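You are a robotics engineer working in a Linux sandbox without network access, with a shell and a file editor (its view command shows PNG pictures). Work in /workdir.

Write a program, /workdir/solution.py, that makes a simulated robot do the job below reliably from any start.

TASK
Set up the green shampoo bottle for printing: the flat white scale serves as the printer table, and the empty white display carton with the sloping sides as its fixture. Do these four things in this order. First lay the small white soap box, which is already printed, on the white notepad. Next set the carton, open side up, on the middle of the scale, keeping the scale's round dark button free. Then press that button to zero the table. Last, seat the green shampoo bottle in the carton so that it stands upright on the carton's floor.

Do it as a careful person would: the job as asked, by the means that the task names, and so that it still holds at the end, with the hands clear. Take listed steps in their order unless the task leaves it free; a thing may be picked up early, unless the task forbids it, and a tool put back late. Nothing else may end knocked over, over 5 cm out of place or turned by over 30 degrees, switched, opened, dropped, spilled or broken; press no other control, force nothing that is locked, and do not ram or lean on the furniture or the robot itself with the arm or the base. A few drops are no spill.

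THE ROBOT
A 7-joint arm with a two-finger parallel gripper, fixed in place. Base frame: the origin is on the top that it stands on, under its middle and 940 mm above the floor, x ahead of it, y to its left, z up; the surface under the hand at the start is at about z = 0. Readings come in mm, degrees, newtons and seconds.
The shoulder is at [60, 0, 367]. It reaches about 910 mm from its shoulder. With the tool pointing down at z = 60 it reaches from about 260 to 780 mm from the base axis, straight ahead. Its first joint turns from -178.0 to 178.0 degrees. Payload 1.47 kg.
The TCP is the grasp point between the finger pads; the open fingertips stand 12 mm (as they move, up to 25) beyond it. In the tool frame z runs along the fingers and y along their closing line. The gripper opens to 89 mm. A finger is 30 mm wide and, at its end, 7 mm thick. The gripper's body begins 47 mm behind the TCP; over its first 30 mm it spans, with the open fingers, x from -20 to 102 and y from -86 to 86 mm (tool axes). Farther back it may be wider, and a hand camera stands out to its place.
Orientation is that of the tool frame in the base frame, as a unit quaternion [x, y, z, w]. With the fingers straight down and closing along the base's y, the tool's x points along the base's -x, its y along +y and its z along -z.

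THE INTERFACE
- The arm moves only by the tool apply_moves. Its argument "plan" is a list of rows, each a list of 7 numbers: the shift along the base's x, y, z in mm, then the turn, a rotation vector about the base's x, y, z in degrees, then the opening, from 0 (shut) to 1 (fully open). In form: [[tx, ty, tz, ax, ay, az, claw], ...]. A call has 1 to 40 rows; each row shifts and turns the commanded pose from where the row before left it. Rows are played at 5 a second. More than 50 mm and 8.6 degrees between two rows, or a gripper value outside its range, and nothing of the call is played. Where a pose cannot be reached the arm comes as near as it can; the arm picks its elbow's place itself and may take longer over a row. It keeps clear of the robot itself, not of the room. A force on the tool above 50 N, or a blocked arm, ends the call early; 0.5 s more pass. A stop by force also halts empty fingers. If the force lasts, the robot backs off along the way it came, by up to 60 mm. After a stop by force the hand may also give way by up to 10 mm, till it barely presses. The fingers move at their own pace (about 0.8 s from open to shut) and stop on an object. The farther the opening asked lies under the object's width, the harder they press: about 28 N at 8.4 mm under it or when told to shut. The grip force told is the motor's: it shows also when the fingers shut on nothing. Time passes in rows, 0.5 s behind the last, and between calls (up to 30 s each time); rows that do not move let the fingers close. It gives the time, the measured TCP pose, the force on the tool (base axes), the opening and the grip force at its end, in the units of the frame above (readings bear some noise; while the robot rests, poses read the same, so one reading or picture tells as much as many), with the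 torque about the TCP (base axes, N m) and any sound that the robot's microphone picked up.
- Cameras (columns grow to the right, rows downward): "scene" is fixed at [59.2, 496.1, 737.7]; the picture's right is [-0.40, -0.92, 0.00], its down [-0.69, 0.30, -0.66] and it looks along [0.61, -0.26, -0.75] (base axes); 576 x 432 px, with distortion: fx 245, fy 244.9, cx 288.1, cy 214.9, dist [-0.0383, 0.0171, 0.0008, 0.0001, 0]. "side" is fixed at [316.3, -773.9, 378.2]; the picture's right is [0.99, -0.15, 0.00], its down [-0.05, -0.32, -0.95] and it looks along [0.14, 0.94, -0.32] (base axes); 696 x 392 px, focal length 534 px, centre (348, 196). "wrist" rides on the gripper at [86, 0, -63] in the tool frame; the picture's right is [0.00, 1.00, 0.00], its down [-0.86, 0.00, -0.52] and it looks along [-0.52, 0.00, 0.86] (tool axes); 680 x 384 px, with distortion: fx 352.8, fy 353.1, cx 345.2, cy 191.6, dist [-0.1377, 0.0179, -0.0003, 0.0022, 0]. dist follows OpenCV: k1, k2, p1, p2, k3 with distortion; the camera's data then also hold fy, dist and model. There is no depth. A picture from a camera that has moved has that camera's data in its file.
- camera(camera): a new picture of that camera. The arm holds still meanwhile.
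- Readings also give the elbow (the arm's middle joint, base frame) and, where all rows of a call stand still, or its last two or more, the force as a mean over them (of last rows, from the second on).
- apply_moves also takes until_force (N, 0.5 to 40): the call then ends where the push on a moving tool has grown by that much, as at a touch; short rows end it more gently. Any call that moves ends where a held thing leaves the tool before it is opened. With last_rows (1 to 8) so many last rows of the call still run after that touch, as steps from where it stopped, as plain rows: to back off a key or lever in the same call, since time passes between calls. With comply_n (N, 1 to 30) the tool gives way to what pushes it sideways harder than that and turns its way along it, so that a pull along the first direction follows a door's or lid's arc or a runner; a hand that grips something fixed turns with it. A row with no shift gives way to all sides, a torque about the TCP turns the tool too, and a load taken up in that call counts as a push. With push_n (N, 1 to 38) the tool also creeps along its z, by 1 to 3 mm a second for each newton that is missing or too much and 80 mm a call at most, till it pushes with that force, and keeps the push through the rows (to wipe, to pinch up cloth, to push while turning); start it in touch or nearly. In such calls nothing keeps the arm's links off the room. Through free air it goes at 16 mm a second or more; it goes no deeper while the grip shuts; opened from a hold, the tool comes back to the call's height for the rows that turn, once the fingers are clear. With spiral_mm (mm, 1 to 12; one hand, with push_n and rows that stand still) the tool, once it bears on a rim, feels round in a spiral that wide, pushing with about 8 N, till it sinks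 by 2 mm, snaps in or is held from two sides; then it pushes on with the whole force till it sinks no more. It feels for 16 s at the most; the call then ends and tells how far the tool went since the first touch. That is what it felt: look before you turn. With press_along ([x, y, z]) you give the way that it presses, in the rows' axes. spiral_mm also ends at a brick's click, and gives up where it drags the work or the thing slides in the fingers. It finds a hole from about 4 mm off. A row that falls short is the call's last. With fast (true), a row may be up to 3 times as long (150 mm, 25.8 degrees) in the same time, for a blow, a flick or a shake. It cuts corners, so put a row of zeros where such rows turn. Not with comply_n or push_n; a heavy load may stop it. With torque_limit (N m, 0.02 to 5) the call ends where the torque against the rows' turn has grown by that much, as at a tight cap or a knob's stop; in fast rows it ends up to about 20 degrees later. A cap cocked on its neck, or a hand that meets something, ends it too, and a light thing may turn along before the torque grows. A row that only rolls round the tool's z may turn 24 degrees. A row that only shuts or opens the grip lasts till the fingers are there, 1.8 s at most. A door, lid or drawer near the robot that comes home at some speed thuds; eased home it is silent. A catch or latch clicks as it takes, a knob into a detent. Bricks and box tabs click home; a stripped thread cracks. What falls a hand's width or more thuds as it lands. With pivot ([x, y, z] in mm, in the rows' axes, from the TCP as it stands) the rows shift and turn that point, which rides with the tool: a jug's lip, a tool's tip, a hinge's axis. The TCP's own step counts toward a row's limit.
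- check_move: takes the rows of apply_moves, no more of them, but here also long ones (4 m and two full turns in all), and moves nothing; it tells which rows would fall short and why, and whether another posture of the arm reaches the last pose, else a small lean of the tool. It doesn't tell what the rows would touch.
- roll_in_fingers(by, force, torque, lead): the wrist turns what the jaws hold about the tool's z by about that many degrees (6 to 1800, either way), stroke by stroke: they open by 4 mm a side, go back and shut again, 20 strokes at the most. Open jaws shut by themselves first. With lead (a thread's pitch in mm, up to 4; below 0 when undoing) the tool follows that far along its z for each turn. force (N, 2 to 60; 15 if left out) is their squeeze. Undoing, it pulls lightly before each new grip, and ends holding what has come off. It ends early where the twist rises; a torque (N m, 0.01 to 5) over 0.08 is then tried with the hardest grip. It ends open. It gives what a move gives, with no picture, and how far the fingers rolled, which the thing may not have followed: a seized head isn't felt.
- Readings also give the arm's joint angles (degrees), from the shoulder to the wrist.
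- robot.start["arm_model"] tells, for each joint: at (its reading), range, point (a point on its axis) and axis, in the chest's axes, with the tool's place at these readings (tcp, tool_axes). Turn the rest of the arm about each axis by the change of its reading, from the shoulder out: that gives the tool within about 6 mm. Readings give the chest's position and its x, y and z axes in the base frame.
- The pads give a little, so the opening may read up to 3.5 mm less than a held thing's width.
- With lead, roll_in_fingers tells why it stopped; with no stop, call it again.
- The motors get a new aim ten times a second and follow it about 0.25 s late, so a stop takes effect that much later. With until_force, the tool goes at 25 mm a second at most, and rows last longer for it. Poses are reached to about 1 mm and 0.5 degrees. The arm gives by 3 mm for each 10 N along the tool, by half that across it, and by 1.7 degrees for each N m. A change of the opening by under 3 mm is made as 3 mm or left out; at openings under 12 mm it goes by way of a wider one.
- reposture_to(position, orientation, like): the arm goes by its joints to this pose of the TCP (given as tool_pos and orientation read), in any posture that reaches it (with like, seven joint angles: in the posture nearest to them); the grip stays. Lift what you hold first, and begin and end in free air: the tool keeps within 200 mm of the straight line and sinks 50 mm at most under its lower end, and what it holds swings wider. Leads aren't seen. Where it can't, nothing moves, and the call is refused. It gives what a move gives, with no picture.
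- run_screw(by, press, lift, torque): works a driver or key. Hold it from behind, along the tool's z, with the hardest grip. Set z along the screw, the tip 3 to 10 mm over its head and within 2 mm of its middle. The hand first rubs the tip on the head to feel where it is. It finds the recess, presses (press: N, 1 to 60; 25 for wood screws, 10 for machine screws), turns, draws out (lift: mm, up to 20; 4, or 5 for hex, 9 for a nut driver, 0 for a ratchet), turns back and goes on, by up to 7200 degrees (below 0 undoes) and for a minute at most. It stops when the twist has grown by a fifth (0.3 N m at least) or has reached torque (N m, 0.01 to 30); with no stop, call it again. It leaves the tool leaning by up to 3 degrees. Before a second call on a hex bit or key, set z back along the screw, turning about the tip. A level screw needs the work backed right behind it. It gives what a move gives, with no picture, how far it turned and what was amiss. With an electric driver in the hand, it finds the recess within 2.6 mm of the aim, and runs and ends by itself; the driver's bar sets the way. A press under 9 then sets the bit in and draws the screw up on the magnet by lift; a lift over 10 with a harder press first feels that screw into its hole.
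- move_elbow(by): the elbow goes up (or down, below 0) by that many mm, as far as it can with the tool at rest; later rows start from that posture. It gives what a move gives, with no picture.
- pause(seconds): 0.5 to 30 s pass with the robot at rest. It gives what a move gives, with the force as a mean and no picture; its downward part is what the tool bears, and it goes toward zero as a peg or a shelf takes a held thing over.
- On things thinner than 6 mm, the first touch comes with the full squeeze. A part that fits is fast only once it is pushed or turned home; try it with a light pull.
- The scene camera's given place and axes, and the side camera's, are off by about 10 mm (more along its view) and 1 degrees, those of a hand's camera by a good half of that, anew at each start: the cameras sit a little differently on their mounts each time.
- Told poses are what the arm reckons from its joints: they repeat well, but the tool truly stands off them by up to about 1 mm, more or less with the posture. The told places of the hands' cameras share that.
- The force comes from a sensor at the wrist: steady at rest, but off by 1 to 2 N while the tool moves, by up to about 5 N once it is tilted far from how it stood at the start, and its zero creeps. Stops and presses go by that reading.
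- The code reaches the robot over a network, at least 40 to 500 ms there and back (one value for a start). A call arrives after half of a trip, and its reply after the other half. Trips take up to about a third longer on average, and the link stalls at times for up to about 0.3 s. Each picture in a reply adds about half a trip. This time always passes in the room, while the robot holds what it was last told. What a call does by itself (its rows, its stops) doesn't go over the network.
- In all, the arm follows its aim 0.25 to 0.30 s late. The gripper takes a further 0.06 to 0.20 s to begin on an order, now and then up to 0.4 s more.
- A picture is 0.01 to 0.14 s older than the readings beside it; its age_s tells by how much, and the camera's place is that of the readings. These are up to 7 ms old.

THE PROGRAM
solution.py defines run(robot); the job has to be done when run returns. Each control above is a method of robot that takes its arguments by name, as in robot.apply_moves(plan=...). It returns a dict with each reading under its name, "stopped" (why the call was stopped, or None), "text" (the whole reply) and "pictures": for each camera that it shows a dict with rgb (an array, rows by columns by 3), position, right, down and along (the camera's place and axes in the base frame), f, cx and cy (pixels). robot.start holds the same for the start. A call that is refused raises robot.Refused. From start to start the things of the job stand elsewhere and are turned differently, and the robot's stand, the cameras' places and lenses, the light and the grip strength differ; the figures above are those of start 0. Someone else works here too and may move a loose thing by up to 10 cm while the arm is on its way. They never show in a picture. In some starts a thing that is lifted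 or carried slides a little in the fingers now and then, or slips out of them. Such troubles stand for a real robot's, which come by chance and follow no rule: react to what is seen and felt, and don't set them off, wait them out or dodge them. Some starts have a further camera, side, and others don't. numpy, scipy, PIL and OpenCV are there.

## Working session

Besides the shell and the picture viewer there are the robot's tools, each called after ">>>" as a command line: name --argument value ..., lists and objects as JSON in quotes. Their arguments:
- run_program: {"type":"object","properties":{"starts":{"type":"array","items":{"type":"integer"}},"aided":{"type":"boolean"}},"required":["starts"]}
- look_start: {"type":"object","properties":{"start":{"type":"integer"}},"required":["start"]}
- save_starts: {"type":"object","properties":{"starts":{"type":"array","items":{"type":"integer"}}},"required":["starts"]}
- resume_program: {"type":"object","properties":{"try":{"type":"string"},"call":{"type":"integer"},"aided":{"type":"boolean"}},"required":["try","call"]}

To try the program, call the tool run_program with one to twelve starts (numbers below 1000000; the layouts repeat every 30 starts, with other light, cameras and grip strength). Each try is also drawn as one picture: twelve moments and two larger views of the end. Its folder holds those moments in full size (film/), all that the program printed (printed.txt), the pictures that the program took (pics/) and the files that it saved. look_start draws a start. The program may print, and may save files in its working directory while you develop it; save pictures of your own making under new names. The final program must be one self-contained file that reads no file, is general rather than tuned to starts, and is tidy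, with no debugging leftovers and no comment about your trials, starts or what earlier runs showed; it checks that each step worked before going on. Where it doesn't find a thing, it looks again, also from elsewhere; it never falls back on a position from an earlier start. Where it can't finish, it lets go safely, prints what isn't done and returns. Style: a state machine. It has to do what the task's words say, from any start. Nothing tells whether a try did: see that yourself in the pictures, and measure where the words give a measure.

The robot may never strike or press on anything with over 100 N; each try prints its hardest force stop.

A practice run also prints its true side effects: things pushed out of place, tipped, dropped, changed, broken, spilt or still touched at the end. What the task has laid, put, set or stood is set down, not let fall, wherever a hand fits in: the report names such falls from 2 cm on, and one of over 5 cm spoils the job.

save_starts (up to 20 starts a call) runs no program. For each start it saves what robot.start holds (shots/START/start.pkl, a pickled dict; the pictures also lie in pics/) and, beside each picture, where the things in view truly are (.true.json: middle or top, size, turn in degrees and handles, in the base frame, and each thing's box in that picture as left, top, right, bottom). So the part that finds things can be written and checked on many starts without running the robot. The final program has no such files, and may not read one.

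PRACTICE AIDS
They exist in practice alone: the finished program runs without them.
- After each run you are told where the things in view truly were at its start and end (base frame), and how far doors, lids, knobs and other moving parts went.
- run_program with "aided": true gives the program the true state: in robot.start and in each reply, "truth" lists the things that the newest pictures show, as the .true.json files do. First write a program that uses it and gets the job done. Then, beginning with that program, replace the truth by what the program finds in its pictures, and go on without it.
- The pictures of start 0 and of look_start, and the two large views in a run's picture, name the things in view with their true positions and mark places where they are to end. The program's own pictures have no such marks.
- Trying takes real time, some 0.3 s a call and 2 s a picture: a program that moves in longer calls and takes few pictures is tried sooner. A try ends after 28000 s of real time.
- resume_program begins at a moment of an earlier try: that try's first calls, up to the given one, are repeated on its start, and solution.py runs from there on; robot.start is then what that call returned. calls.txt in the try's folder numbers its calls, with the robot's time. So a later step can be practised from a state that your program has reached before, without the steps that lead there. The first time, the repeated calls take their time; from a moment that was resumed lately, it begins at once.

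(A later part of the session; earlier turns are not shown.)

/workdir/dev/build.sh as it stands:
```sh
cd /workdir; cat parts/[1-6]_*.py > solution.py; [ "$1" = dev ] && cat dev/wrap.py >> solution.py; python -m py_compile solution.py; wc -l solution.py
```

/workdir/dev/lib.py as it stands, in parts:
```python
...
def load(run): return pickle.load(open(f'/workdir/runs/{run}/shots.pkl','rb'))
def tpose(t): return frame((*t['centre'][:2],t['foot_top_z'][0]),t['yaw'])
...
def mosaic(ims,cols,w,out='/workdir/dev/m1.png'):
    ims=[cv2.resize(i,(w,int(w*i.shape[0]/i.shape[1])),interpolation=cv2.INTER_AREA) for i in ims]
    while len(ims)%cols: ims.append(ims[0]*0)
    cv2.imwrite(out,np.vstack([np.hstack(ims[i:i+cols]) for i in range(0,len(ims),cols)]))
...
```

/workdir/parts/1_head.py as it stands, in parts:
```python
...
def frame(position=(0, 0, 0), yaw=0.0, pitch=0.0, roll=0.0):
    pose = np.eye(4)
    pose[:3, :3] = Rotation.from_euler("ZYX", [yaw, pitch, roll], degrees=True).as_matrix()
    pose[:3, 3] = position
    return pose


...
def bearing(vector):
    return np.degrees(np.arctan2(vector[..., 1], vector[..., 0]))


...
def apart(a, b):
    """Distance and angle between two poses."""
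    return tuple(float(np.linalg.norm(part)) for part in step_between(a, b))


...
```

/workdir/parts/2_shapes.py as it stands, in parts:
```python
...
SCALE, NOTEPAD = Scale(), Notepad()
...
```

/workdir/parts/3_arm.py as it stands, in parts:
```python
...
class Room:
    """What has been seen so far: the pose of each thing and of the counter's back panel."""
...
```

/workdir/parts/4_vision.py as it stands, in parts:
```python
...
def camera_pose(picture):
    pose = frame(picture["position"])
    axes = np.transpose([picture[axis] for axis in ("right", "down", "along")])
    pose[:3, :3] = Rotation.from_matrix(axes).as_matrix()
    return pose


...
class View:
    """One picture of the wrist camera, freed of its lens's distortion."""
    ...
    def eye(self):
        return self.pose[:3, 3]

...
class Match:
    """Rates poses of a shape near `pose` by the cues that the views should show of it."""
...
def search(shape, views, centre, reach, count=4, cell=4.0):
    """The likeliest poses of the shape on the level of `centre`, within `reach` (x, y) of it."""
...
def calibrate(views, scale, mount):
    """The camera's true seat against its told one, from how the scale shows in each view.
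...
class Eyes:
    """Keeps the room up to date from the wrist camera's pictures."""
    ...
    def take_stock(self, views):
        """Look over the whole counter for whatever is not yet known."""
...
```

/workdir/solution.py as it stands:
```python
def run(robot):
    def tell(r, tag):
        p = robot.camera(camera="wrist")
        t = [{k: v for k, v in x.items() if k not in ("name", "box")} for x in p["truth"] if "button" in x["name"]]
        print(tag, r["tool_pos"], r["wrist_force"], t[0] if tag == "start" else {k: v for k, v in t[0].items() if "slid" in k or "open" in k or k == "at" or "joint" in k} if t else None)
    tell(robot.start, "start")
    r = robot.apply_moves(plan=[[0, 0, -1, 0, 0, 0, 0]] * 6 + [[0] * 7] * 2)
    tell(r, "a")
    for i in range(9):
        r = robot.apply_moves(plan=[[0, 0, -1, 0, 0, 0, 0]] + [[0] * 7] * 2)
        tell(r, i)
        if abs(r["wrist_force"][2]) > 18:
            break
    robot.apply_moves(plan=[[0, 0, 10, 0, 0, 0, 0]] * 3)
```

>>> resume_program --try "033_start504827" --call 114 --aided true

```text
start 504827: the program ran to its end; ended at 245 s after 22 calls; force stops 0; side effects: none; picture: runs/034_start504827/film.png
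truly, at the start (base frame, mm): soap box middle [529.0, -390.0, 35.0], turned -45.0 degrees; returns pad middle [141.0, -341.0, 3.0], turned 147.0 degrees; display carton middle [604.0, -103.0, 48.0], turned -157.0 degrees; kitchen scale pan top [529.0, -390.0, 18.0], turned -45.0 degrees; kitchen scale tare button middle [494.0, -503.0, 19.0], slid to -0.0 (shut 0.0, open 2.0); shampoo bottle middle [670.0, -301.0, 91.0], turned -139.0 degrees
truly, at the end (base frame, mm): soap box middle [140.0, -343.0, 23.0], turned -123.0 degrees; returns pad middle [141.0, -342.0, 3.0], turned 147.0 degrees; display carton middle [527.0, -389.0, 66.0], turned -135.0 degrees; kitchen scale pan top [529.0, -390.0, 18.0], turned -45.0 degrees; kitchen scale tare button middle [495.0, -503.0, 19.0], slid to -0.0 (shut 0.0, open 2.0); shampoo bottle middle [670.0, -301.0, 91.0], turned -139.0 degrees; display carton top [527.0, -389.0, 21.0], turned -135.0 degrees; kitchen scale middle [516.0, -403.0, 9.0], turned -45.0 degrees; sponge middle [630.0, -565.0, 16.0]; spray bottle middle [757.0, -572.0, 135.0], turned 55.0 degrees
truly, parts that move: kitchen scale tare button slides from 0 (shut) to 2 (open) mm: -0 at the start, -0 to 2 on the way, -0 at the end
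start [493.0, -503.1, 53.8] [0.1, 0.3, 0.2] {'centre': [494.0, -503.0, 19.0], 'handles': [[494.0, -503.0, 21.0]], 'moves': 'slides', 'axis': [0.0, 0.0, -1.0], 'now': -0.0, 'shut_open': [0.0, 2.0]}
a [493.3, -503.0, 47.6] [-0.4, 0.0, 0.5] {'shut_open': [0.0, 2.0]}
0 [493.2, -503.1, 46.9] [-0.4, 0.0, 0.8] {'shut_open': [0.0, 2.0]}
1 [493.2, -503.2, 45.9] [-0.1, 0.1, 0.6] {'shut_open': [0.0, 2.0]}
2 [493.0, -503.1, 45.0] [-0.3, 0.3, 0.9] {'shut_open': [0.0, 2.0]}
3 [493.1, -503.1, 44.4] [-0.4, 0.3, 1.6] {'shut_open': [0.0, 2.0]}
4 [493.2, -503.2, 43.4] [-0.5, 0.7, 2.2] {'shut_open': [0.0, 2.0]}
5 [493.3, -503.2, 42.9] [-1.3, 1.3, 3.7] {'shut_open': [0.0, 2.0]}
6 [493.3, -503.2, 42.9] [-1.8, 2.0, 4.5] {'shut_open': [0.0, 2.0]}
7 [493.4, -503.3, 42.9] [-2.3, 2.6, 6.3] {'shut_open': [0.0, 2.0]}
8 [493.7, -503.7, 42.7] [-3.0, 3.2, 7.6] {'shut_open': [0.0, 2.0]}
```

```bash
cd /workdir && bash dev/build.sh && cmp solution.py dev/solution_032.py && echo same
```

```text
1753 solution.py
same
```

>>> run_program --starts '[197281,640105,186918,4385]'

```text
start 197281: the program ran to its end; ended at 334 s after 165 calls; force stops 0; side effects: none; picture: runs/035_start197281/film.png
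truly, at the start (base frame, mm): soap box middle [494.0, -143.0, 35.0], turned -45.0 degrees; returns pad middle [240.0, 27.0, 3.0], turned -152.0 degrees; display carton middle [664.0, 50.0, 48.0], turned 133.0 degrees; kitchen scale pan top [494.0, -143.0, 18.0], turned -45.0 degrees; kitchen scale tare button middle [459.0, -255.0, 19.0], slid to -0.0 (shut 0.0, open 2.0); shampoo bottle middle [842.0, -33.0, 91.0], turned -22.0 degrees; black cloth mask pack middle [359.0, 300.0, 27.0], turned 54.0 degrees; pink and green mask pack middle [393.0, 329.0, 22.0], turned 151.0 degrees; kids mask pack middle [399.0, 289.0, 6.0], turned 121.0 degrees; kids mask pack middle [304.0, 449.0, 45.0], turned 71.0 degrees; kids mask pack middle [257.0, 468.0, 67.0], turned 142.0 degrees; black cloth mask pack middle [259.0, 452.0, 31.0], turned 103.0 degrees; kids mask pack middle [270.0, 490.0, 57.0], turned 134.0 degrees; kids mask pack middle [298.0, 494.0, 21.0], turned 55.0 degrees; kids mask pack middle [205.0, 545.0, 35.0], turned 173.0 degrees; purple and pink mask pack middle [114.0, 472.0, 23.0], turned 68.0 degrees
truly, at the end (base frame, mm): soap box middle [239.0, 28.0, 23.0], turned -62.0 degrees; returns pad middle [241.0, 27.0, 3.0], turned -152.0 degrees; display carton middle [493.0, -142.0, 65.0], turned 45.0 degrees; kitchen scale pan top [494.0, -143.0, 18.0], turned -45.0 degrees; kitchen scale tare button middle [459.0, -255.0, 19.0], slid to -0.0 (shut 0.0, open 2.0); shampoo bottle middle [493.0, -145.0, 112.0], turned -81.0 degrees; display carton top [493.0, -142.0, 21.0], turned 45.0 degrees; spray bottle trigger middle [700.0, -355.0, 225.0], turned to -0.0 degrees (shut 0.0, open 20.0)
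truly, parts that move: kitchen scale tare button slides from 0 (shut) to 2 (open) mm: -0 at the start, -0 to 1.6 on the way, -0 at the end; spray bottle trigger turns from 0 (shut) to 20 (open) degrees: -0 at the start, -0 to -0 on the way, -0 at the end
Done.

start 640105: the program ran to its end; ended at 313 s after 167 calls; force stops 0; side effects: none; picture: runs/035_start640105/film.png
truly, at the start (base frame, mm): soap box middle [450.0, 248.0, 35.0], turned 0.0 degrees; returns pad middle [212.0, 253.0, 3.0], turned -101.0 degrees; display carton middle [441.0, 454.0, 48.0], turned -101.0 degrees; kitchen scale pan top [450.0, 248.0, 18.0], turned 0.0 degrees; kitchen scale tare button middle [505.0, 144.0, 19.0], slid to -0.0 (shut 0.0, open 2.0); shampoo bottle middle [652.0, 502.0, 91.0], turned -158.0 degrees; display carton top [441.0, 454.0, 3.0], turned -101.0 degrees; sponge middle [645.0, 195.0, 16.0]; spray bottle trigger middle [746.0, 244.0, 225.0], turned to -0.0 degrees (shut 0.0, open 20.0); kitchen scale middle [450.0, 230.0, 9.0], turned 0.0 degrees; spray bottle middle [740.0, 280.0, 135.0], turned 100.0 degrees
truly, at the end (base frame, mm): soap box middle [210.0, 253.0, 23.0], turned -11.0 degrees; returns pad middle [212.0, 253.0, 3.0], turned -101.0 degrees; display carton middle [454.0, 246.0, 65.0], turned 90.0 degrees; kitchen scale pan top [450.0, 248.0, 18.0], turned 0.0 degrees; kitchen scale tare button middle [505.0, 144.0, 19.0], slid to -0.0 (shut 0.0, open 2.0); shampoo bottle middle [454.0, 246.0, 112.0], turned -113.0 degrees; display carton top [454.0, 246.0, 21.0], turned 90.0 degrees; spray bottle trigger middle [746.0, 244.0, 225.0], turned to -0.0 degrees (shut 0.0, open 20.0)
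truly, parts that move: kitchen scale tare button slides from 0 (shut) to 2 (open) mm: -0 at the start, -0 to 1.6 on the way, -0 at the end; spray bottle trigger turns from 0 (shut) to 20 (open) degrees: -0 at the start, -0 to -0 on the way, -0 at the end; barcode scanner trigger turns from 0 (shut) to 12 (open) degrees: -0 at the start, -0 to -0 on the way, -0 at the end
Done.

start 186918: the program ran to its end; ended at 287 s after 161 calls; force stops 0; side effects: none; picture: runs/035_start186918/film.png
truly, at the start (base frame, mm): soap box middle [500.0, 198.0, 35.0], turned 0.0 degrees; returns pad middle [211.0, 165.0, 3.0], turned -18.0 degrees; display carton middle [502.0, 449.0, 48.0], turned 112.0 degrees; kitchen scale pan top [500.0, 198.0, 18.0], turned 0.0 degrees; kitchen scale tare button middle [555.0, 94.0, 19.0], slid to -0.0 (shut 0.0, open 2.0); shampoo bottle middle [683.0, 422.0, 91.0], turned -39.0 degrees; black cloth mask pack middle [92.0, 416.0, 27.0], turned 99.0 degrees; kids mask pack middle [128.0, 437.0, 6.0], turned 166.0 degrees; pink and green mask pack middle [95.0, 460.0, 22.0], turned -164.0 degrees; kids mask pack middle [-52.0, 482.0, 45.0], turned 116.0 degrees; kids mask pack middle [-99.0, 462.0, 67.0], turned -173.0 degrees; black cloth mask pack middle [-86.0, 453.0, 31.0], turned 148.0 degrees; kids mask pack middle [-106.0, 488.0, 57.0], turned 179.0 degrees
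truly, at the end (base frame, mm): soap box middle [211.0, 164.0, 23.0], turned -18.0 degrees; returns pad middle [211.0, 165.0, 3.0], turned -18.0 degrees; display carton middle [498.0, 198.0, 65.0], turned 90.0 degrees; kitchen scale pan top [500.0, 198.0, 18.0], turned 0.0 degrees; kitchen scale tare button middle [555.0, 94.0, 19.0], slid to -0.0 (shut 0.0, open 2.0); shampoo bottle middle [500.0, 198.0, 112.0], turned -101.0 degrees; display carton top [498.0, 198.0, 21.0], turned 90.0 degrees; spray bottle trigger middle [796.0, 194.0, 225.0], turned to -0.0 degrees (shut 0.0, open 20.0)
truly, parts that move: kitchen scale tare button slides from 0 (shut) to 2 (open) mm: -0 at the start, -0 to 1.6 on the way, -0 at the end; spray bottle trigger turns from 0 (shut) to 20 (open) degrees: -0 at the start, -0 to -0 on the way, -0 at the end
Done.

start 4385: the program ran to its end; ended at 354 s after 188 calls; force stops 0; side effects: none; picture: runs/035_start4385/film.png
truly, at the start (base frame, mm): soap box middle [248.0, -300.0, 35.0], turned -90.0 degrees; returns pad middle [239.0, 158.0, 3.0], turned -160.0 degrees; display carton middle [519.0, -201.0, 48.0], turned 49.0 degrees; kitchen scale pan top [248.0, -300.0, 18.0], turned -90.0 degrees; kitchen scale tare button middle [144.0, -355.0, 19.0], slid to -0.0 (shut 0.0, open 2.0); shampoo bottle middle [537.0, -496.0, 91.0], turned 64.0 degrees; display carton top [519.0, -201.0, 3.0], turned 49.0 degrees; spray bottle trigger middle [244.0, -596.0, 225.0], turned to -0.0 degrees (shut 0.0, open 20.0); kitchen scale middle [230.0, -300.0, 9.0], turned -90.0 degrees; spray bottle middle [280.0, -590.0, 135.0], turned 10.0 degrees; sponge middle [195.0, -495.0, 16.0]
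truly, at the end (base frame, mm): soap box middle [239.0, 158.0, 23.0], turned 20.0 degrees; returns pad middle [239.0, 158.0, 3.0], turned -160.0 degrees; display carton middle [251.0, -302.0, 65.0], turned 0.0 degrees; shampoo bottle middle [253.0, -305.0, 112.0], turned 139.0 degrees
truly, parts that move: kitchen scale tare button slides from 0 (shut) to 2 (open) mm: -0 at the start, -0 to 1.6 on the way, -0 at the end; spray bottle trigger turns from 0 (shut) to 20 (open) degrees: -0 at the start, -0 to -0 on the way, -0 at the end; barcode scanner trigger turns from 0 (shut) to 12 (open) degrees: -0 at the start, -0 to -0 on the way, -0 at the end
APPROACH: the carton has been moved
Done.
```

>>> run_program --starts '[552790,873989,412432,222063]'

```text
start 552790: the program ran to its end; ended at 374 s after 181 calls; force stops 0; side effects: none; picture: runs/036_start552790/film.png
truly, at the start (base frame, mm): soap box middle [750.0, 98.0, 35.0], turned 0.0 degrees; returns pad middle [312.0, 128.0, 3.0], turned 97.0 degrees; display carton middle [752.0, 345.0, 48.0], turned 80.0 degrees; kitchen scale pan top [750.0, 98.0, 18.0], turned 0.0 degrees; kitchen scale tare button middle [805.0, -6.0, 19.0], slid to -0.0 (shut 0.0, open 2.0); shampoo bottle middle [867.0, 471.0, 91.0], turned 112.0 degrees; kitchen scale middle [750.0, 80.0, 9.0], turned 0.0 degrees
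truly, at the end (base frame, mm): soap box middle [317.0, 127.0, 23.0], turned -173.0 degrees; returns pad middle [312.0, 128.0, 3.0], turned 97.0 degrees; display carton middle [751.0, 96.0, 66.0], turned 90.0 degrees; kitchen scale pan top [750.0, 98.0, 18.0], turned 0.0 degrees; kitchen scale tare button middle [805.0, -6.0, 19.0], slid to -0.0 (shut 0.0, open 2.0); shampoo bottle middle [867.0, 471.0, 91.0], turned 112.0 degrees; display carton top [751.0, 96.0, 21.0], turned 90.0 degrees
truly, parts that move: kitchen scale tare button slides from 0 (shut) to 2 (open) mm: -0 at the start, -0 to 2 on the way, -0 at the end; spray bottle trigger turns from 0 (shut) to 20 (open) degrees: -0 at the start, -0 to -0 on the way, -0 at the end
APPROACH: the carton has been moved
PLAN: no way to bring the shampoo bottle to the carton
PLAN: no way to bring the shampoo bottle to the carton
PLAN: no way to bring the shampoo bottle to the carton
Not done: seat the shampoo bottle in the carton.

start 873989: the program ran to its end; ended at 317 s after 164 calls; force stops 0; side effects: none; picture: runs/036_start873989/film.png
truly, at the start (base frame, mm): soap box middle [450.0, 248.0, 35.0], turned 0.0 degrees; returns pad middle [211.0, 267.0, 3.0], turned 110.0 degrees; display carton middle [418.0, 564.0, 48.0], turned 74.0 degrees; kitchen scale pan top [450.0, 248.0, 18.0], turned 0.0 degrees; kitchen scale tare button middle [505.0, 144.0, 19.0], slid to -0.0 (shut 0.0, open 2.0); shampoo bottle middle [632.0, 489.0, 91.0], turned 41.0 degrees; display carton top [418.0, 564.0, 3.0], turned 74.0 degrees; kitchen scale middle [450.0, 230.0, 9.0], turned 0.0 degrees; spray bottle trigger middle [746.0, 244.0, 225.0], turned to -0.0 degrees (shut 0.0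, open 20.0); sponge middle [645.0, 195.0, 16.0]; spray bottle middle [740.0, 280.0, 135.0], turned 100.0 degrees
truly, at the end (base frame, mm): soap box middle [211.0, 268.0, 23.0], turned 20.0 degrees; returns pad middle [211.0, 267.0, 3.0], turned 110.0 degrees; display carton middle [447.0, 248.0, 65.0], turned 91.0 degrees; kitchen scale tare button middle [505.0, 144.0, 19.0], slid to -0.0 (shut 0.0, open 2.0); shampoo bottle middle [448.0, 247.0, 112.0], turned -33.0 degrees; display carton top [447.0, 248.0, 21.0], turned 91.0 degrees
truly, parts that move: kitchen scale tare button slides from 0 (shut) to 2 (open) mm: -0 at the start, -0 to 1.6 on the way, -0 at the end; spray bottle trigger turns from 0 (shut) to 20 (open) degrees: -0 at the start, -0 to -0 on the way, -0 at the end
Done.

start 412432: the program ran to its end; ended at 339 s after 174 calls; force stops 0; side effects: none; picture: runs/036_start412432/film.png
truly, at the start (base frame, mm): soap box middle [458.0, -107.0, 35.0], turned -45.0 degrees; returns pad middle [208.0, 154.0, 3.0], turned -148.0 degrees; display carton middle [690.0, 66.0, 48.0], turned -147.0 degrees; kitchen scale pan top [458.0, -107.0, 18.0], turned -45.0 degrees; kitchen scale tare button middle [424.0, -220.0, 19.0], slid to -0.0 (shut 0.0, open 2.0); shampoo bottle middle [754.0, -175.0, 91.0], turned 143.0 degrees; display carton top [690.0, 66.0, 3.0], turned -147.0 degrees; kitchen scale middle [445.0, -120.0, 9.0], turned -45.0 degrees; kids mask pack middle [364.0, 324.0, 6.0], turned 121.0 degrees; spray bottle trigger middle [665.0, -320.0, 225.0], turned to -0.0 degrees (shut 0.0, open 20.0); black cloth mask pack middle [324.0, 335.0, 27.0], turned 54.0 degrees; spray bottle middle [686.0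, -290.0, 135.0], turned 55.0 degrees; sponge middle [559.0, -283.0, 16.0]; pink and green mask pack middle [357.0, 364.0, 22.0], turned 151.0 degrees
truly, at the end (base frame, mm): soap box middle [208.0, 154.0, 23.0], turned 32.0 degrees; returns pad middle [208.0, 154.0, 3.0], turned -148.0 degrees; display carton middle [455.0, -109.0, 65.0], turned 45.0 degrees; kitchen scale pan top [458.0, -107.0, 18.0], turned -45.0 degrees; kitchen scale tare button middle [424.0, -220.0, 19.0], slid to -0.0 (shut 0.0, open 2.0); shampoo bottle middle [456.0, -111.0, 112.0], turned 98.0 degrees; display carton top [455.0, -109.0, 21.0], turned 45.0 degrees; spray bottle trigger middle [665.0, -320.0, 225.0], turned to -0.0 degrees (shut 0.0, open 20.0)
truly, parts that move: kitchen scale tare button slides from 0 (shut) to 2 (open) mm: -0 at the start, -0 to 1.6 on the way, -0 at the end; spray bottle trigger turns from 0 (shut) to 20 (open) degrees: -0 at the start, -0 to -0 on the way, -0 at the end; barcode scanner trigger turns from 0 (shut) to 12 (open) degrees: -0 at the start, -0 to -0 on the way, -0 at the end
Done.

start 222063: the program ran to its end; ended at 338 s after 186 calls; force stops 0; side effects: none; picture: runs/036_start222063/film.png
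truly, at the start (base frame, mm): soap box middle [450.0, 148.0, 35.0], turned 0.0 degrees; returns pad middle [250.0, 163.0, 3.0], turned -85.0 degrees; display carton middle [521.0, 346.0, 48.0], turned 112.0 degrees; kitchen scale pan top [450.0, 148.0, 18.0], turned 0.0 degrees; kitchen scale tare button middle [505.0, 44.0, 19.0], slid to -0.0 (shut 0.0, open 2.0); shampoo bottle middle [429.0, 489.0, 91.0], turned 23.0 degrees; display carton top [521.0, 346.0, 3.0], turned 112.0 degrees; kitchen scale middle [450.0, 130.0, 9.0], turned 0.0 degrees; spray bottle trigger middle [746.0, 144.0, 225.0], turned to -0.0 degrees (shut 0.0, open 20.0); spray bottle middle [740.0, 180.0, 135.0], turned 100.0 degrees; sponge middle [645.0, 95.0, 16.0]
truly, at the end (base frame, mm): soap box middle [249.0, 164.0, 23.0], turned 5.0 degrees; returns pad middle [250.0, 163.0, 3.0], turned -85.0 degrees; display carton middle [446.0, 149.0, 65.0], turned 90.0 degrees; kitchen scale pan top [450.0, 148.0, 18.0], turned 0.0 degrees; kitchen scale tare button middle [505.0, 44.0, 19.0], slid to -0.0 (shut 0.0, open 2.0); shampoo bottle middle [447.0, 149.0, 112.0], turned 53.0 degrees; display carton top [446.0, 149.0, 21.0], turned 90.0 degrees; spray bottle trigger middle [746.0, 144.0, 225.0], turned to -0.0 degrees (shut 0.0, open 20.0)
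truly, parts that move: kitchen scale tare button slides from 0 (shut) to 2 (open) mm: -0 at the start, -0 to 1.6 on the way, -0 at the end; spray bottle trigger turns from 0 (shut) to 20 (open) degrees: -0 at the start, -0 to -0 on the way, -0 at the end
APPROACH: the carton has been moved
Done.
```

>>> run_program --starts '[461404,974144,163928,322130]'

```text
start 461404: the program ran to its end; ended at 411 s after 215 calls; force stops 0; side effects: none; picture: runs/037_start461404/film.png
truly, at the start (base frame, mm): soap box middle [529.0, -178.0, 35.0], turned -45.0 degrees; returns pad middle [257.0, 98.0, 3.0], turned 45.0 degrees; display carton middle [684.0, 72.0, 48.0], turned 93.0 degrees; kitchen scale pan top [529.0, -178.0, 18.0], turned -45.0 degrees; kitchen scale tare button middle [494.0, -290.0, 19.0], slid to -0.0 (shut 0.0, open 2.0); shampoo bottle middle [820.0, -222.0, 91.0], turned -91.0 degrees; kitchen scale middle [516.0, -191.0, 9.0], turned -45.0 degrees; sponge middle [629.0, -353.0, 16.0]; spray bottle trigger middle [736.0, -390.0, 225.0], turned to -0.0 degrees (shut 0.0, open 20.0)
truly, at the end (base frame, mm): soap box middle [256.0, 99.0, 23.0], turned -45.0 degrees; returns pad middle [257.0, 98.0, 3.0], turned 45.0 degrees; display carton middle [529.0, -178.0, 65.0], turned 45.0 degrees; kitchen scale tare button middle [494.0, -290.0, 19.0], slid to -0.0 (shut 0.0, open 2.0); shampoo bottle middle [531.0, -180.0, 112.0], turned -155.0 degrees
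truly, parts that move: kitchen scale tare button slides from 0 (shut) to 2 (open) mm: -0 at the start, -0 to 1.6 on the way, -0 at the end; spray bottle trigger turns from 0 (shut) to 20 (open) degrees: -0 at the start, -0 to -0 on the way, -0 at the end; barcode scanner trigger turns from 0 (shut) to 12 (open) degrees: -0 at the start, -0 to -0 on the way, -0 at the end
CARRY: stopped in row 16: the held thing left the tool; the commanded pose is now the measured one
CARRY: stopped in row 5: the held thing left the tool; the commanded pose is now the measured one
Done.

start 974144: the program ran to its end; ended at 293 s after 169 calls; force stops 0; side effects: none; picture: runs/037_start974144/film.png
truly, at the start (base frame, mm): soap box middle [450.0, 198.0, 35.0], turned 0.0 degrees; returns pad middle [249.0, 12.0, 3.0], turned 71.0 degrees; display carton middle [296.0, 457.0, 48.0], turned -48.0 degrees; kitchen scale pan top [450.0, 198.0, 18.0], turned 0.0 degrees; kitchen scale tare button middle [505.0, 94.0, 19.0], slid to -0.0 (shut 0.0, open 2.0); shampoo bottle middle [672.0, 475.0, 91.0], turned 102.0 degrees; display carton top [296.0, 457.0, 3.0], turned -48.0 degrees; kitchen scale middle [450.0, 180.0, 9.0], turned 0.0 degrees; spray bottle trigger middle [746.0, 194.0, 225.0], turned to -0.0 degrees (shut 0.0, open 20.0); spray bottle middle [740.0, 230.0, 135.0], turned 100.0 degrees; sponge middle [645.0, 145.0, 16.0]
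truly, at the end (base frame, mm): soap box middle [248.0, 11.0, 23.0], turned -19.0 degrees; returns pad middle [249.0, 12.0, 3.0], turned 71.0 degrees; display carton middle [451.0, 197.0, 65.0], turned 90.0 degrees; kitchen scale pan top [450.0, 198.0, 18.0], turned 0.0 degrees; kitchen scale tare button middle [505.0, 94.0, 19.0], slid to -0.0 (shut 0.0, open 2.0); shampoo bottle middle [452.0, 193.0, 112.0], turned 28.0 degrees; display carton top [451.0, 197.0, 21.0], turned 90.0 degrees; spray bottle trigger middle [746.0, 194.0, 225.0], turned to -0.0 degrees (shut 0.0, open 20.0)
truly, parts that move: kitchen scale tare button slides from 0 (shut) to 2 (open) mm: -0 at the start, -0 to 1.6 on the way, -0 at the end; spray bottle trigger turns from 0 (shut) to 20 (open) degrees: -0 at the start, -0 to -0 on the way, -0 at the end; barcode scanner trigger turns from 0 (shut) to 12 (open) degrees: -0 at the start, -0 to -0 on the way, -0 at the end
Done.

start 163928: the program ran to its end; ended at 321 s after 186 calls; force stops 0; side effects: none; picture: runs/037_start163928/film.png
truly, at the start (base frame, mm): soap box middle [550.0, 98.0, 35.0], turned 0.0 degrees; returns pad middle [313.0, -153.0, 3.0], turned -134.0 degrees; display carton middle [600.0, 289.0, 48.0], turned 81.0 degrees; kitchen scale pan top [550.0, 98.0, 18.0], turned 0.0 degrees; kitchen scale tare button middle [605.0, -6.0, 19.0], slid to -0.0 (shut 0.0, open 2.0); shampoo bottle middle [644.0, 425.0, 91.0], turned -26.0 degrees; display carton top [600.0, 289.0, 3.0], turned 81.0 degrees; black cloth mask pack middle [142.0, 316.0, 27.0], turned 99.0 degrees; kids mask pack middle [178.0, 337.0, 6.0], turned 166.0 degrees; pink and green mask pack middle [145.0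, 360.0, 22.0], turned -164.0 degrees; kitchen scale middle [550.0, 80.0, 9.0], turned 0.0 degrees
truly, at the end (base frame, mm): soap box middle [313.0, -152.0, 23.0], turned -43.0 degrees; returns pad middle [313.0, -153.0, 3.0], turned -134.0 degrees; display carton middle [551.0, 95.0, 65.0], turned 90.0 degrees; kitchen scale pan top [550.0, 98.0, 18.0], turned 0.0 degrees; kitchen scale tare button middle [605.0, -6.0, 19.0], slid to -0.0 (shut 0.0, open 2.0); shampoo bottle middle [552.0, 95.0, 112.0], turned 4.0 degrees; display carton top [551.0, 95.0, 21.0], turned 90.0 degrees
truly, parts that move: kitchen scale tare button slides from 0 (shut) to 2 (open) mm: -0 at the start, -0 to 1.5 on the way, -0 at the end; spray bottle trigger turns from 0 (shut) to 20 (open) degrees: -0 at the start, -0 to -0 on the way, -0 at the end
APPROACH: the soap box has been moved
Done.

start 322130: the program ran to its end; ended at 361 s after 215 calls; force stops 0; side effects: none; picture: runs/037_start322130/film.png
truly, at the start (base frame, mm): soap box middle [550.0, 98.0, 35.0], turned 0.0 degrees; returns pad middle [257.0, 89.0, 3.0], turned -113.0 degrees; display carton middle [577.0, 327.0, 48.0], turned -24.0 degrees; kitchen scale pan top [550.0, 98.0, 18.0], turned 0.0 degrees; kitchen scale tare button middle [605.0, -6.0, 19.0], slid to -0.0 (shut 0.0, open 2.0); shampoo bottle middle [790.0, 431.0, 91.0], turned 154.0 degrees; display carton top [577.0, 327.0, 3.0], turned -24.0 degrees; kitchen scale middle [550.0, 80.0, 9.0], turned 0.0 degrees; sponge middle [745.0, 45.0, 16.0]; spray bottle trigger middle [846.0, 94.0, 225.0], turned to -0.0 degrees (shut 0.0, open 20.0)
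truly, at the end (base frame, mm): soap box middle [256.0, 88.0, 23.0], turned -23.0 degrees; returns pad middle [257.0, 89.0, 3.0], turned -113.0 degrees; display carton middle [550.0, 98.0, 65.0], turned 90.0 degrees; kitchen scale pan top [550.0, 98.0, 18.0], turned 0.0 degrees; kitchen scale tare button middle [605.0, -6.0, 19.0], slid to -0.0 (shut 0.0, open 2.0); shampoo bottle middle [549.0, 99.0, 112.0], turned -131.0 degrees; display carton top [550.0, 98.0, 21.0], turned 90.0 degrees
truly, parts that move: kitchen scale tare button slides from 0 (shut) to 2 (open) mm: -0 at the start, -0 to 1.7 on the way, -0 at the end; spray bottle trigger turns from 0 (shut) to 20 (open) degrees: -0 at the start, -0 to -0 on the way, -0 at the end; barcode scanner trigger turns from 0 (shut) to 12 (open) degrees: -0 at the start, -0 to -0 on the way, -0 at the end
ZERO: the carton has been moved
Done.
```

>>> run_program --starts '[659866,338391,103423,107115]'

```text
start 659866: the program ran to its end; ended at 302 s after 169 calls; force stops 0; side effects: none; picture: runs/038_start659866/film.png
truly, at the start (base frame, mm): soap box middle [494.0, -213.0, 35.0], turned -45.0 degrees; returns pad middle [154.0, -181.0, 3.0], turned -2.0 degrees; display carton middle [675.0, 41.0, 48.0], turned 37.0 degrees; kitchen scale pan top [494.0, -213.0, 18.0], turned -45.0 degrees; kitchen scale tare button middle [459.0, -326.0, 19.0], slid to -0.0 (shut 0.0, open 2.0); shampoo bottle middle [820.0, -53.0, 91.0], turned -19.0 degrees; display carton top [675.0, 41.0, 3.0], turned 37.0 degrees; kitchen scale middle [481.0, -226.0, 9.0], turned -45.0 degrees; black cloth mask pack middle [359.0, 229.0, 27.0], turned 54.0 degrees; kids mask pack middle [399.0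, 218.0, 6.0], turned 121.0 degrees; pink and green mask pack middle [393.0, 258.0, 22.0], turned 151.0 degrees
truly, at the end (base frame, mm): soap box middle [153.0, -183.0, 23.0], turned -92.0 degrees; returns pad middle [154.0, -181.0, 3.0], turned -2.0 degrees; display carton middle [493.0, -214.0, 65.0], turned 45.0 degrees; kitchen scale pan top [494.0, -213.0, 18.0], turned -45.0 degrees; kitchen scale tare button middle [459.0, -326.0, 19.0], slid to -0.0 (shut 0.0, open 2.0); shampoo bottle middle [493.0, -215.0, 112.0], turned 12.0 degrees; display carton top [493.0, -214.0, 21.0], turned 45.0 degrees
truly, parts that move: kitchen scale tare button slides from 0 (shut) to 2 (open) mm: -0 at the start, -0 to 1.6 on the way, -0 at the end; spray bottle trigger turns from 0 (shut) to 20 (open) degrees: -0 at the start, -0 to -0 on the way, -0 at the end
Done.

start 338391: the program ran to its end; ended at 367 s after 213 calls; force stops 0; side effects: none; picture: runs/038_start338391/film.png
truly, at the start (base frame, mm): soap box middle [494.0, -143.0, 35.0], turned -45.0 degrees; returns pad middle [178.0, -183.0, 3.0], turned -176.0 degrees; display carton middle [640.0, 18.0, 48.0], turned -126.0 degrees; kitchen scale pan top [494.0, -143.0, 18.0], turned -45.0 degrees; kitchen scale tare button middle [459.0, -255.0, 19.0], slid to -0.0 (shut 0.0, open 2.0); shampoo bottle middle [825.0, -143.0, 91.0], turned -23.0 degrees; kitchen scale middle [481.0, -155.0, 9.0], turned -45.0 degrees; sponge middle [594.0, -318.0, 16.0]; spray bottle trigger middle [700.0, -355.0, 225.0], turned to -0.0 degrees (shut 0.0, open 20.0)
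truly, at the end (base frame, mm): soap box middle [179.0, -178.0, 23.0], turned -85.0 degrees; returns pad middle [178.0, -183.0, 3.0], turned -176.0 degrees; display carton middle [498.0, -144.0, 65.0], turned 45.0 degrees; kitchen scale pan top [494.0, -143.0, 18.0], turned -45.0 degrees; kitchen scale tare button middle [459.0, -255.0, 19.0], slid to -0.0 (shut 0.0, open 2.0); shampoo bottle middle [500.0, -143.0, 112.0], turned -73.0 degrees; display carton top [498.0, -144.0, 21.0], turned 45.0 degrees; spray bottle trigger middle [700.0, -355.0, 225.0], turned to -0.0 degrees (shut 0.0, open 20.0)
truly, parts that move: kitchen scale tare button slides from 0 (shut) to 2 (open) mm: -0 at the start, -0 to 1.5 on the way, -0 at the end; spray bottle trigger turns from 0 (shut) to 20 (open) degrees: -0 at the start, -0 to -0 on the way, -0 at the end; barcode scanner trigger turns from 0 (shut) to 12 (open) degrees: -0 at the start, -0 to -0 on the way, -0 at the end
APPROACH: the carton has been moved
CARRY: stopped in row 9: the held thing left the tool; the commanded pose is now the measured one
Done.

start 103423: the program ran to its end; ended at 281 s after 160 calls; force stops 0; side effects: none; picture: runs/038_start103423/film.png
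truly, at the start (base frame, mm): soap box middle [400.0, 198.0, 35.0], turned 0.0 degrees; returns pad middle [227.0, 170.0, 3.0], turned -170.0 degrees; display carton middle [366.0, 447.0, 48.0], turned -77.0 degrees; kitchen scale pan top [400.0, 198.0, 18.0], turned 0.0 degrees; kitchen scale tare button middle [455.0, 94.0, 19.0], slid to -0.0 (shut 0.0, open 2.0); shampoo bottle middle [562.0, 526.0, 91.0], turned 58.0 degrees; display carton top [366.0, 447.0, 3.0], turned -77.0 degrees; black cloth mask pack middle [-8.0, 416.0, 27.0], turned 99.0 degrees; kids mask pack middle [28.0, 437.0, 6.0], turned 166.0 degrees; pink and green mask pack middle [-5.0, 460.0, 22.0], turned -164.0 degrees; kids mask pack middle [-152.0, 482.0, 45.0], turned 116.0 degrees
truly, at the end (base frame, mm): soap box middle [227.0, 171.0, 23.0], turned 11.0 degrees; returns pad middle [227.0, 170.0, 3.0], turned -170.0 degrees; display carton middle [400.0, 201.0, 65.0], turned 90.0 degrees; kitchen scale tare button middle [455.0, 94.0, 19.0], slid to -0.0 (shut 0.0, open 2.0); shampoo bottle middle [401.0, 201.0, 112.0], turned 104.0 degrees; spray bottle trigger middle [696.0, 194.0, 225.0], turned to -0.0 degrees (shut 0.0, open 20.0)
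truly, parts that move: kitchen scale tare button slides from 0 (shut) to 2 (open) mm: -0 at the start, -0 to 1.6 on the way, -0 at the end; spray bottle trigger turns from 0 (shut) to 20 (open) degrees: -0 at the start, -0 to -0 on the way, -0 at the end
Done.

start 107115: the program ran to its end; ended at 216 s after 151 calls; force stops 0; side effects: none; picture: runs/038_start107115/film.png
truly, at the start (base frame, mm): soap box middle [248.0, -200.0, 35.0], turned -90.0 degrees; returns pad middle [199.0, 122.0, 3.0], turned 69.0 degrees; display carton middle [490.0, -273.0, 48.0], turned -26.0 degrees; kitchen scale pan top [248.0, -200.0, 18.0], turned -90.0 degrees; kitchen scale tare button middle [144.0, -255.0, 19.0], slid to -0.0 (shut 0.0, open 2.0); shampoo bottle middle [546.0, -517.0, 91.0], turned 85.0 degrees; display carton top [490.0, -273.0, 3.0], turned -26.0 degrees; spray bottle trigger middle [244.0, -496.0, 225.0], turned to -0.0 degrees (shut 0.0, open 20.0); spray bottle middle [280.0, -490.0, 135.0], turned 10.0 degrees; sponge middle [195.0, -395.0, 16.0]; kitchen scale middle [230.0, -200.0, 9.0], turned -90.0 degrees
truly, at the end (base frame, mm): soap box middle [248.0, -200.0, 35.0], turned -90.0 degrees; returns pad middle [199.0, 122.0, 3.0], turned 69.0 degrees; display carton middle [490.0, -273.0, 48.0], turned -26.0 degrees; kitchen scale pan top [248.0, -200.0, 18.0], turned -90.0 degrees; kitchen scale tare button middle [144.0, -255.0, 19.0], slid to -0.0 (shut 0.0, open 2.0); shampoo bottle middle [546.0, -517.0, 91.0], turned 85.0 degrees; display carton top [490.0, -273.0, 3.0], turned -26.0 degrees; spray bottle trigger middle [244.0, -496.0, 225.0], turned to -0.0 degrees (shut 0.0, open 20.0); spray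 bottle middle [280.0, -490.0, 135.0], turned 10.0 degrees; sponge middle [195.0, -395.0, 16.0]
truly, parts that move: kitchen scale tare button slides from 0 (shut) to 2 (open) mm: -0 at the start, -0 to -0 on the way, -0 at the end; spray bottle trigger turns from 0 (shut) to 20 (open) degrees: -0 at the start, -0 to -0 on the way, -0 at the end
SURVEY: not found: notepad, carton, shampoo bottle
SURVEY: not found: notepad, carton, shampoo bottle
Not done: lay the soap box on the notepad; set the carton on the middle of the scale; press the scale's button; seat the shampoo bottle in the carton.
```

```bash
cd /workdir && cat > dev/lib2.py <<'EOF'
exec(open('/workdir/dev/lib.py').read())
import json
CAM=None
def pics(run):
    out=[]
    for p in sorted(glob.glob(f'/workdir/runs/{run}/pics/*_wrist.png')):
        j=json.load(open(p[:-3]+'json')); j['rgb']=cv2.imread(p)[...,::-1].copy(); out.append(j)
    return out
d=pickle.load(open('/workdir/shots/0/start.pkl','rb')); p0=frame(d['tool_pos']); p0[:3,:3]=Rotation.from_quat(d['orientation']).as_matrix(); CAM=np.linalg.inv(p0)@camera_pose(d['pictures']['wrist'])
def pview(j,mount=np.eye(4),opening=89.): return View(j,mount,camera_pose(j)@np.linalg.inv(CAM),opening)
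EOF
cat > dev/s6.py <<'EOF'
exec(open('/workdir/dev/lib2.py').read())
P=pics('038_start107115'); print(len(P),[k for k in P[1] if k!='rgb'])
views=[pview(j) for j in P[1:11]]; room=Room(); ey=Eyes(None,room,np.array([60.,0,0]))
gs=search(SCALE,views,ey.AHEAD,ey.ALL_ROUND,cell=6.0)
for g in gs:
    r=calibrate(views,g,np.eye(4)); print(g[:3,3],bearing(g[:3,0]).round(),None if r is None else (r[0][:3,3],Rotation.from_matrix(r[0][:3,:3]).as_rotvec(degrees=True),r[1][:3,3],bearing(r[1][:3,0])))
    for v in views: v.pose=v.told
ey.take_stock(views); print({str(k):v[:3,3] for k,v in room.poses.items()},room.panel)
mosaic([np.uint8(255*(j['rgb'][...,::-1]/255)**.8) for j in P[1:11]],4,340)
EOF
python dev/s6.py
```

```text
45 ['position', 'right', 'down', 'along', 'f', 'cx', 'cy', 'fy', 'dist', 'model', 'age_s']
[194. 780.   0.] -177.0 None
[224. 798.   0.] -90.0 None
[488. 840.   0.] 99.0 None
[428. 828.   0.] -81.0 None
{} None
```

View /workdir/dev/m1.png

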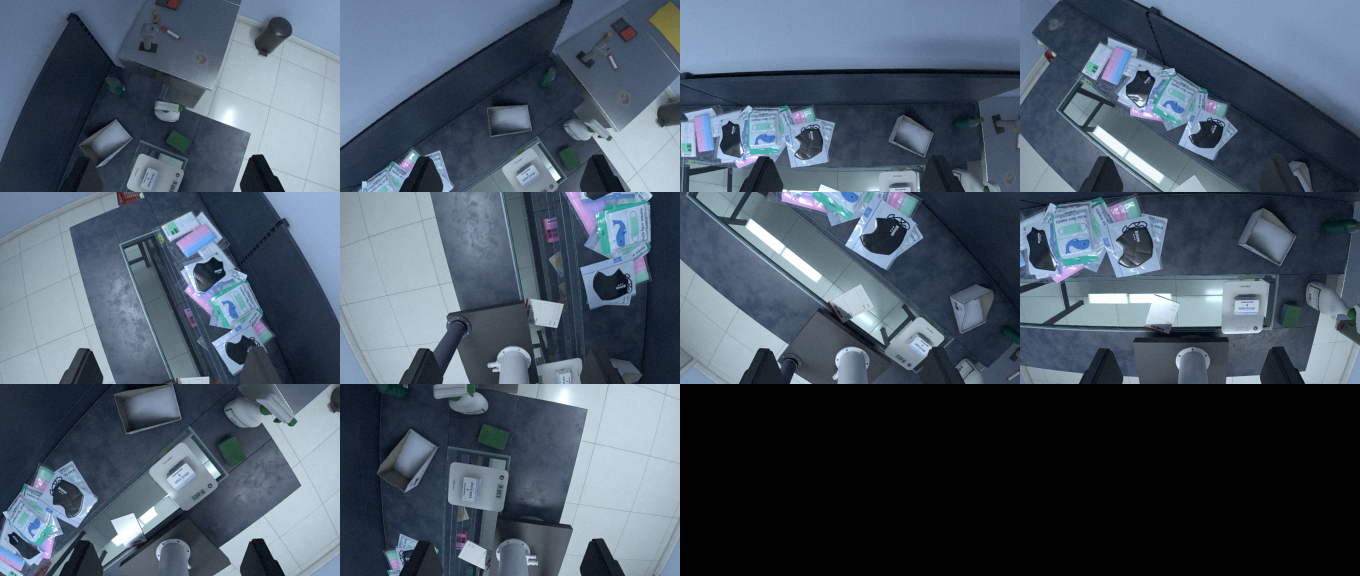

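```bash
cd /workdir && cat >> dev/lib2.py <<'EOF'
sys.path.insert(0,'/workdir/dev'); from tr import truth as _truth,R2
def truths(run):
    th=_truth(int(run.split('start')[1].split('_')[0])%30); sb=th['soap box']
    T={SCALE:frame((*(np.array(sb['centre'][:2])-R2(sb['yaw'])@[0,18]),0),sb['yaw'])}
    for n,sh in {'returns pad':NOTEPAD,'soap box':SOAP,'display carton':CARTON,'shampoo bottle':BOTTLE}.items(): T[sh]=tpose(th[n])
    T[SPRAYER]=T[SCALE]@frame((290,50,0),100); return T
def runs(prefixes): return [os.path.basename(f) for f in sorted(glob.glob('/workdir/runs/*')) if os.path.basename(f)[:3] in prefixes.split(',')]
NEW='026,032,033,035,036,037,038'
EOF
cat > dev/s6.py <<'EOF'
exec(open('/workdir/dev/lib2.py').read())
from multiprocessing import Pool
def one(run):
    P=pics(run); T=truths(run); views=[pview(j) for j in P[1:11]]
    gs=search(SCALE,views,Eyes.AHEAD,Eyes.ALL_ROUND,count=60,cell=6.0)
    k=[i for i,g in enumerate(gs) if apart(g,T[SCALE])[0]<25]
    return f"{int(run.split('start')[1])%30}:{k[0] if k else None}"+(f"(yaw {apart(gs[k[0]],T[SCALE])[1]:.0f})" if k and apart(gs[k[0]],T[SCALE])[1]>5 else '')
if __name__=='__main__':
    with Pool(2) as p: print('  '.join(p.map(one,runs(NEW))))
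    P=pics('038_start107115'); views=[pview(j) for j in P[11:23]]; T=truths('038_start107115')
    for g in search(SCALE,views,Eyes.AHEAD,Eyes.ALL_ROUND,cell=6.0):
        r=calibrate(views,g,np.eye(4)); print(g[:3,3],bearing(g[:3,0]).round(),None if r is None else (r[0][:3,3],Rotation.from_matrix(r[0][:3,:3]).as_rotvec(degrees=True),r[1][:3,3],bearing(r[1][:3,0])))
        for v in views: v.pose=v.told
EOF
time python dev/s6.py
```

```text
20:0  21:1  22:0  23:0  24:0  25:0  26:0  27:0  28:0  29:0  10:0  17:0  6:0  7:0  9:0  12:0  17:0  24:1  11:0  23:0  18:0  1:0  5:0  25:0  3:0  22:0  10:0  29:0  8:0  20:0  4:0  14:0  13:0  15:5  21:0  16:0
[206. 774.   0.] 180.0 None
[224. 798.   0.] -90.0 None
[482. 834.   0.] 102.0 None
[494. 636.   0.] -165.0 (array([ 10.86, -16.86,  10.61]), array([ 0.12, -0.25,  0.49]), array([517.42, 643.87,   0.  ]), np.float64(-167.7492881344439))
real	0m53.708s
user	1m22.015s
sys	0m5.507s
```

```bash
cd /workdir && cat > dev/s7.py <<'EOF'
exec(open('/workdir/dev/lib2.py').read())
from multiprocessing import Pool
def one(a):
    run,sl=a; P=pics(run); T=truths(run); views=[pview(j) for j in P[sl]]
    ey=Eyes(None,Room(),np.array([60.,0,0])); tr=[];fa=[]
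    for g in search(SCALE,views,Eyes.AHEAD,Eyes.ALL_ROUND,count=16,cell=6.0):
        for v in views: v.pose=v.told
        r=calibrate(views,g,np.eye(4))
        if r is None: continue
        p=r[1]; M=Match(SCALE,p,views,STAND); m=M(p[None],1.8)[0]; parts=M.parts; per=[]
        for k,cue in enumerate(SCALE.marks):
            M.parts=[x for x in parts if x[1]==k]; per.append(M(p[None],1.8)[0]*M.full/cue.weight)
        (tr if apart(p,T[SCALE])[0]<25 and apart(p,T[SCALE])[1]<5 else fa).append(f'{m:.2f} {np.array(per)} seen {M.seen[0]:.1f} mt {np.linalg.norm(r[0][:3,3]):.0f} at {p[:2,3].round()}')
    return f"{int(run.split('start')[1])%30:2d} T {[t.split(' at')[0] for t in tr[:1]]} F {sorted(fa)[::-1][:1]}"
if __name__=='__main__':
    jobs=[(r,slice(1,11)) for r in runs('033,036,037,038')]+[('038_start107115',s) for s in (slice(11,23),slice(23,33),slice(33,45))]
    with Pool(2) as p: print('\n'.join(p.map(one,jobs)))
EOF
time python dev/s7.py
```

```text
17 T ['0.77 [0.85 0.6  0.76] seen 6.2 mt 5'] F ['0.37 [0.45 0.37 0.07] seen 6.1 mt 10 at [ 516. -440.]']
24 T ['0.77 [0.85 0.59 0.75] seen 6.6 mt 15'] F []
11 T ['0.78 [0.87 0.58 0.75] seen 6.8 mt 5'] F []
23 T ['0.76 [0.85 0.54 0.73] seen 6.2 mt 12'] F []
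 3 T ['0.76 [0.84 0.55 0.77] seen 6.6 mt 7'] F []
22 T ['0.74 [0.83 0.52 0.74] seen 6.7 mt 6'] F []
10 T ['0.77 [0.85 0.58 0.74] seen 7.4 mt 5'] F ['0.28 [0.32 0.31 0.03] seen 7.1 mt 18 at [774.  57.]']
29 T ['0.79 [0.88 0.61 0.75] seen 6.1 mt 15'] F []
 8 T ['0.77 [0.85 0.57 0.76] seen 6.6 mt 3'] F []
20 T ['0.76 [0.84 0.59 0.75] seen 6.5 mt 7'] F ['0.26 [0.33 0.15 0.18] seen 6.9 mt 30 at [574.  99.]']
 4 T ['0.73 [0.8  0.56 0.74] seen 6.6 mt 12'] F []
14 T ['0.79 [0.88 0.59 0.79] seen 6.7 mt 3'] F []
13 T ['0.71 [0.8  0.48 0.73] seen 6.9 mt 10'] F []
15 T ['0.69 [0.75 0.5  0.73] seen 5.3 mt 11'] F []
21 T ['0.70 [0.79 0.48 0.71] seen 6.9 mt 5'] F []
16 T ['0.79 [0.86 0.64 0.79] seen 6.4 mt 12'] F ['0.35 [0.49 0.23 0.01] seen 6.1 mt 15 at [ 483. -256.]']
15 T ['0.65 [0.74 0.4  0.69] seen 4.4 mt 5'] F ['0.36 [0.39 0.43 0.1 ] seen 6.4 mt 23 at [517. 644.]']
15 T ['0.69 [0.76 0.5  0.72] seen 5.3 mt 11'] F ['0.32 [0.34 0.39 0.11] seen 4.5 mt 18 at [507. 653.]']
15 T ['0.65 [0.74 0.41 0.71] seen 4.4 mt 6'] F ['0.34 [0.37 0.42 0.08] seen 6.3 mt 36 at [525. 648.]']
real	4m50.366s
user	8m59.690s
sys	0m5.251s
```

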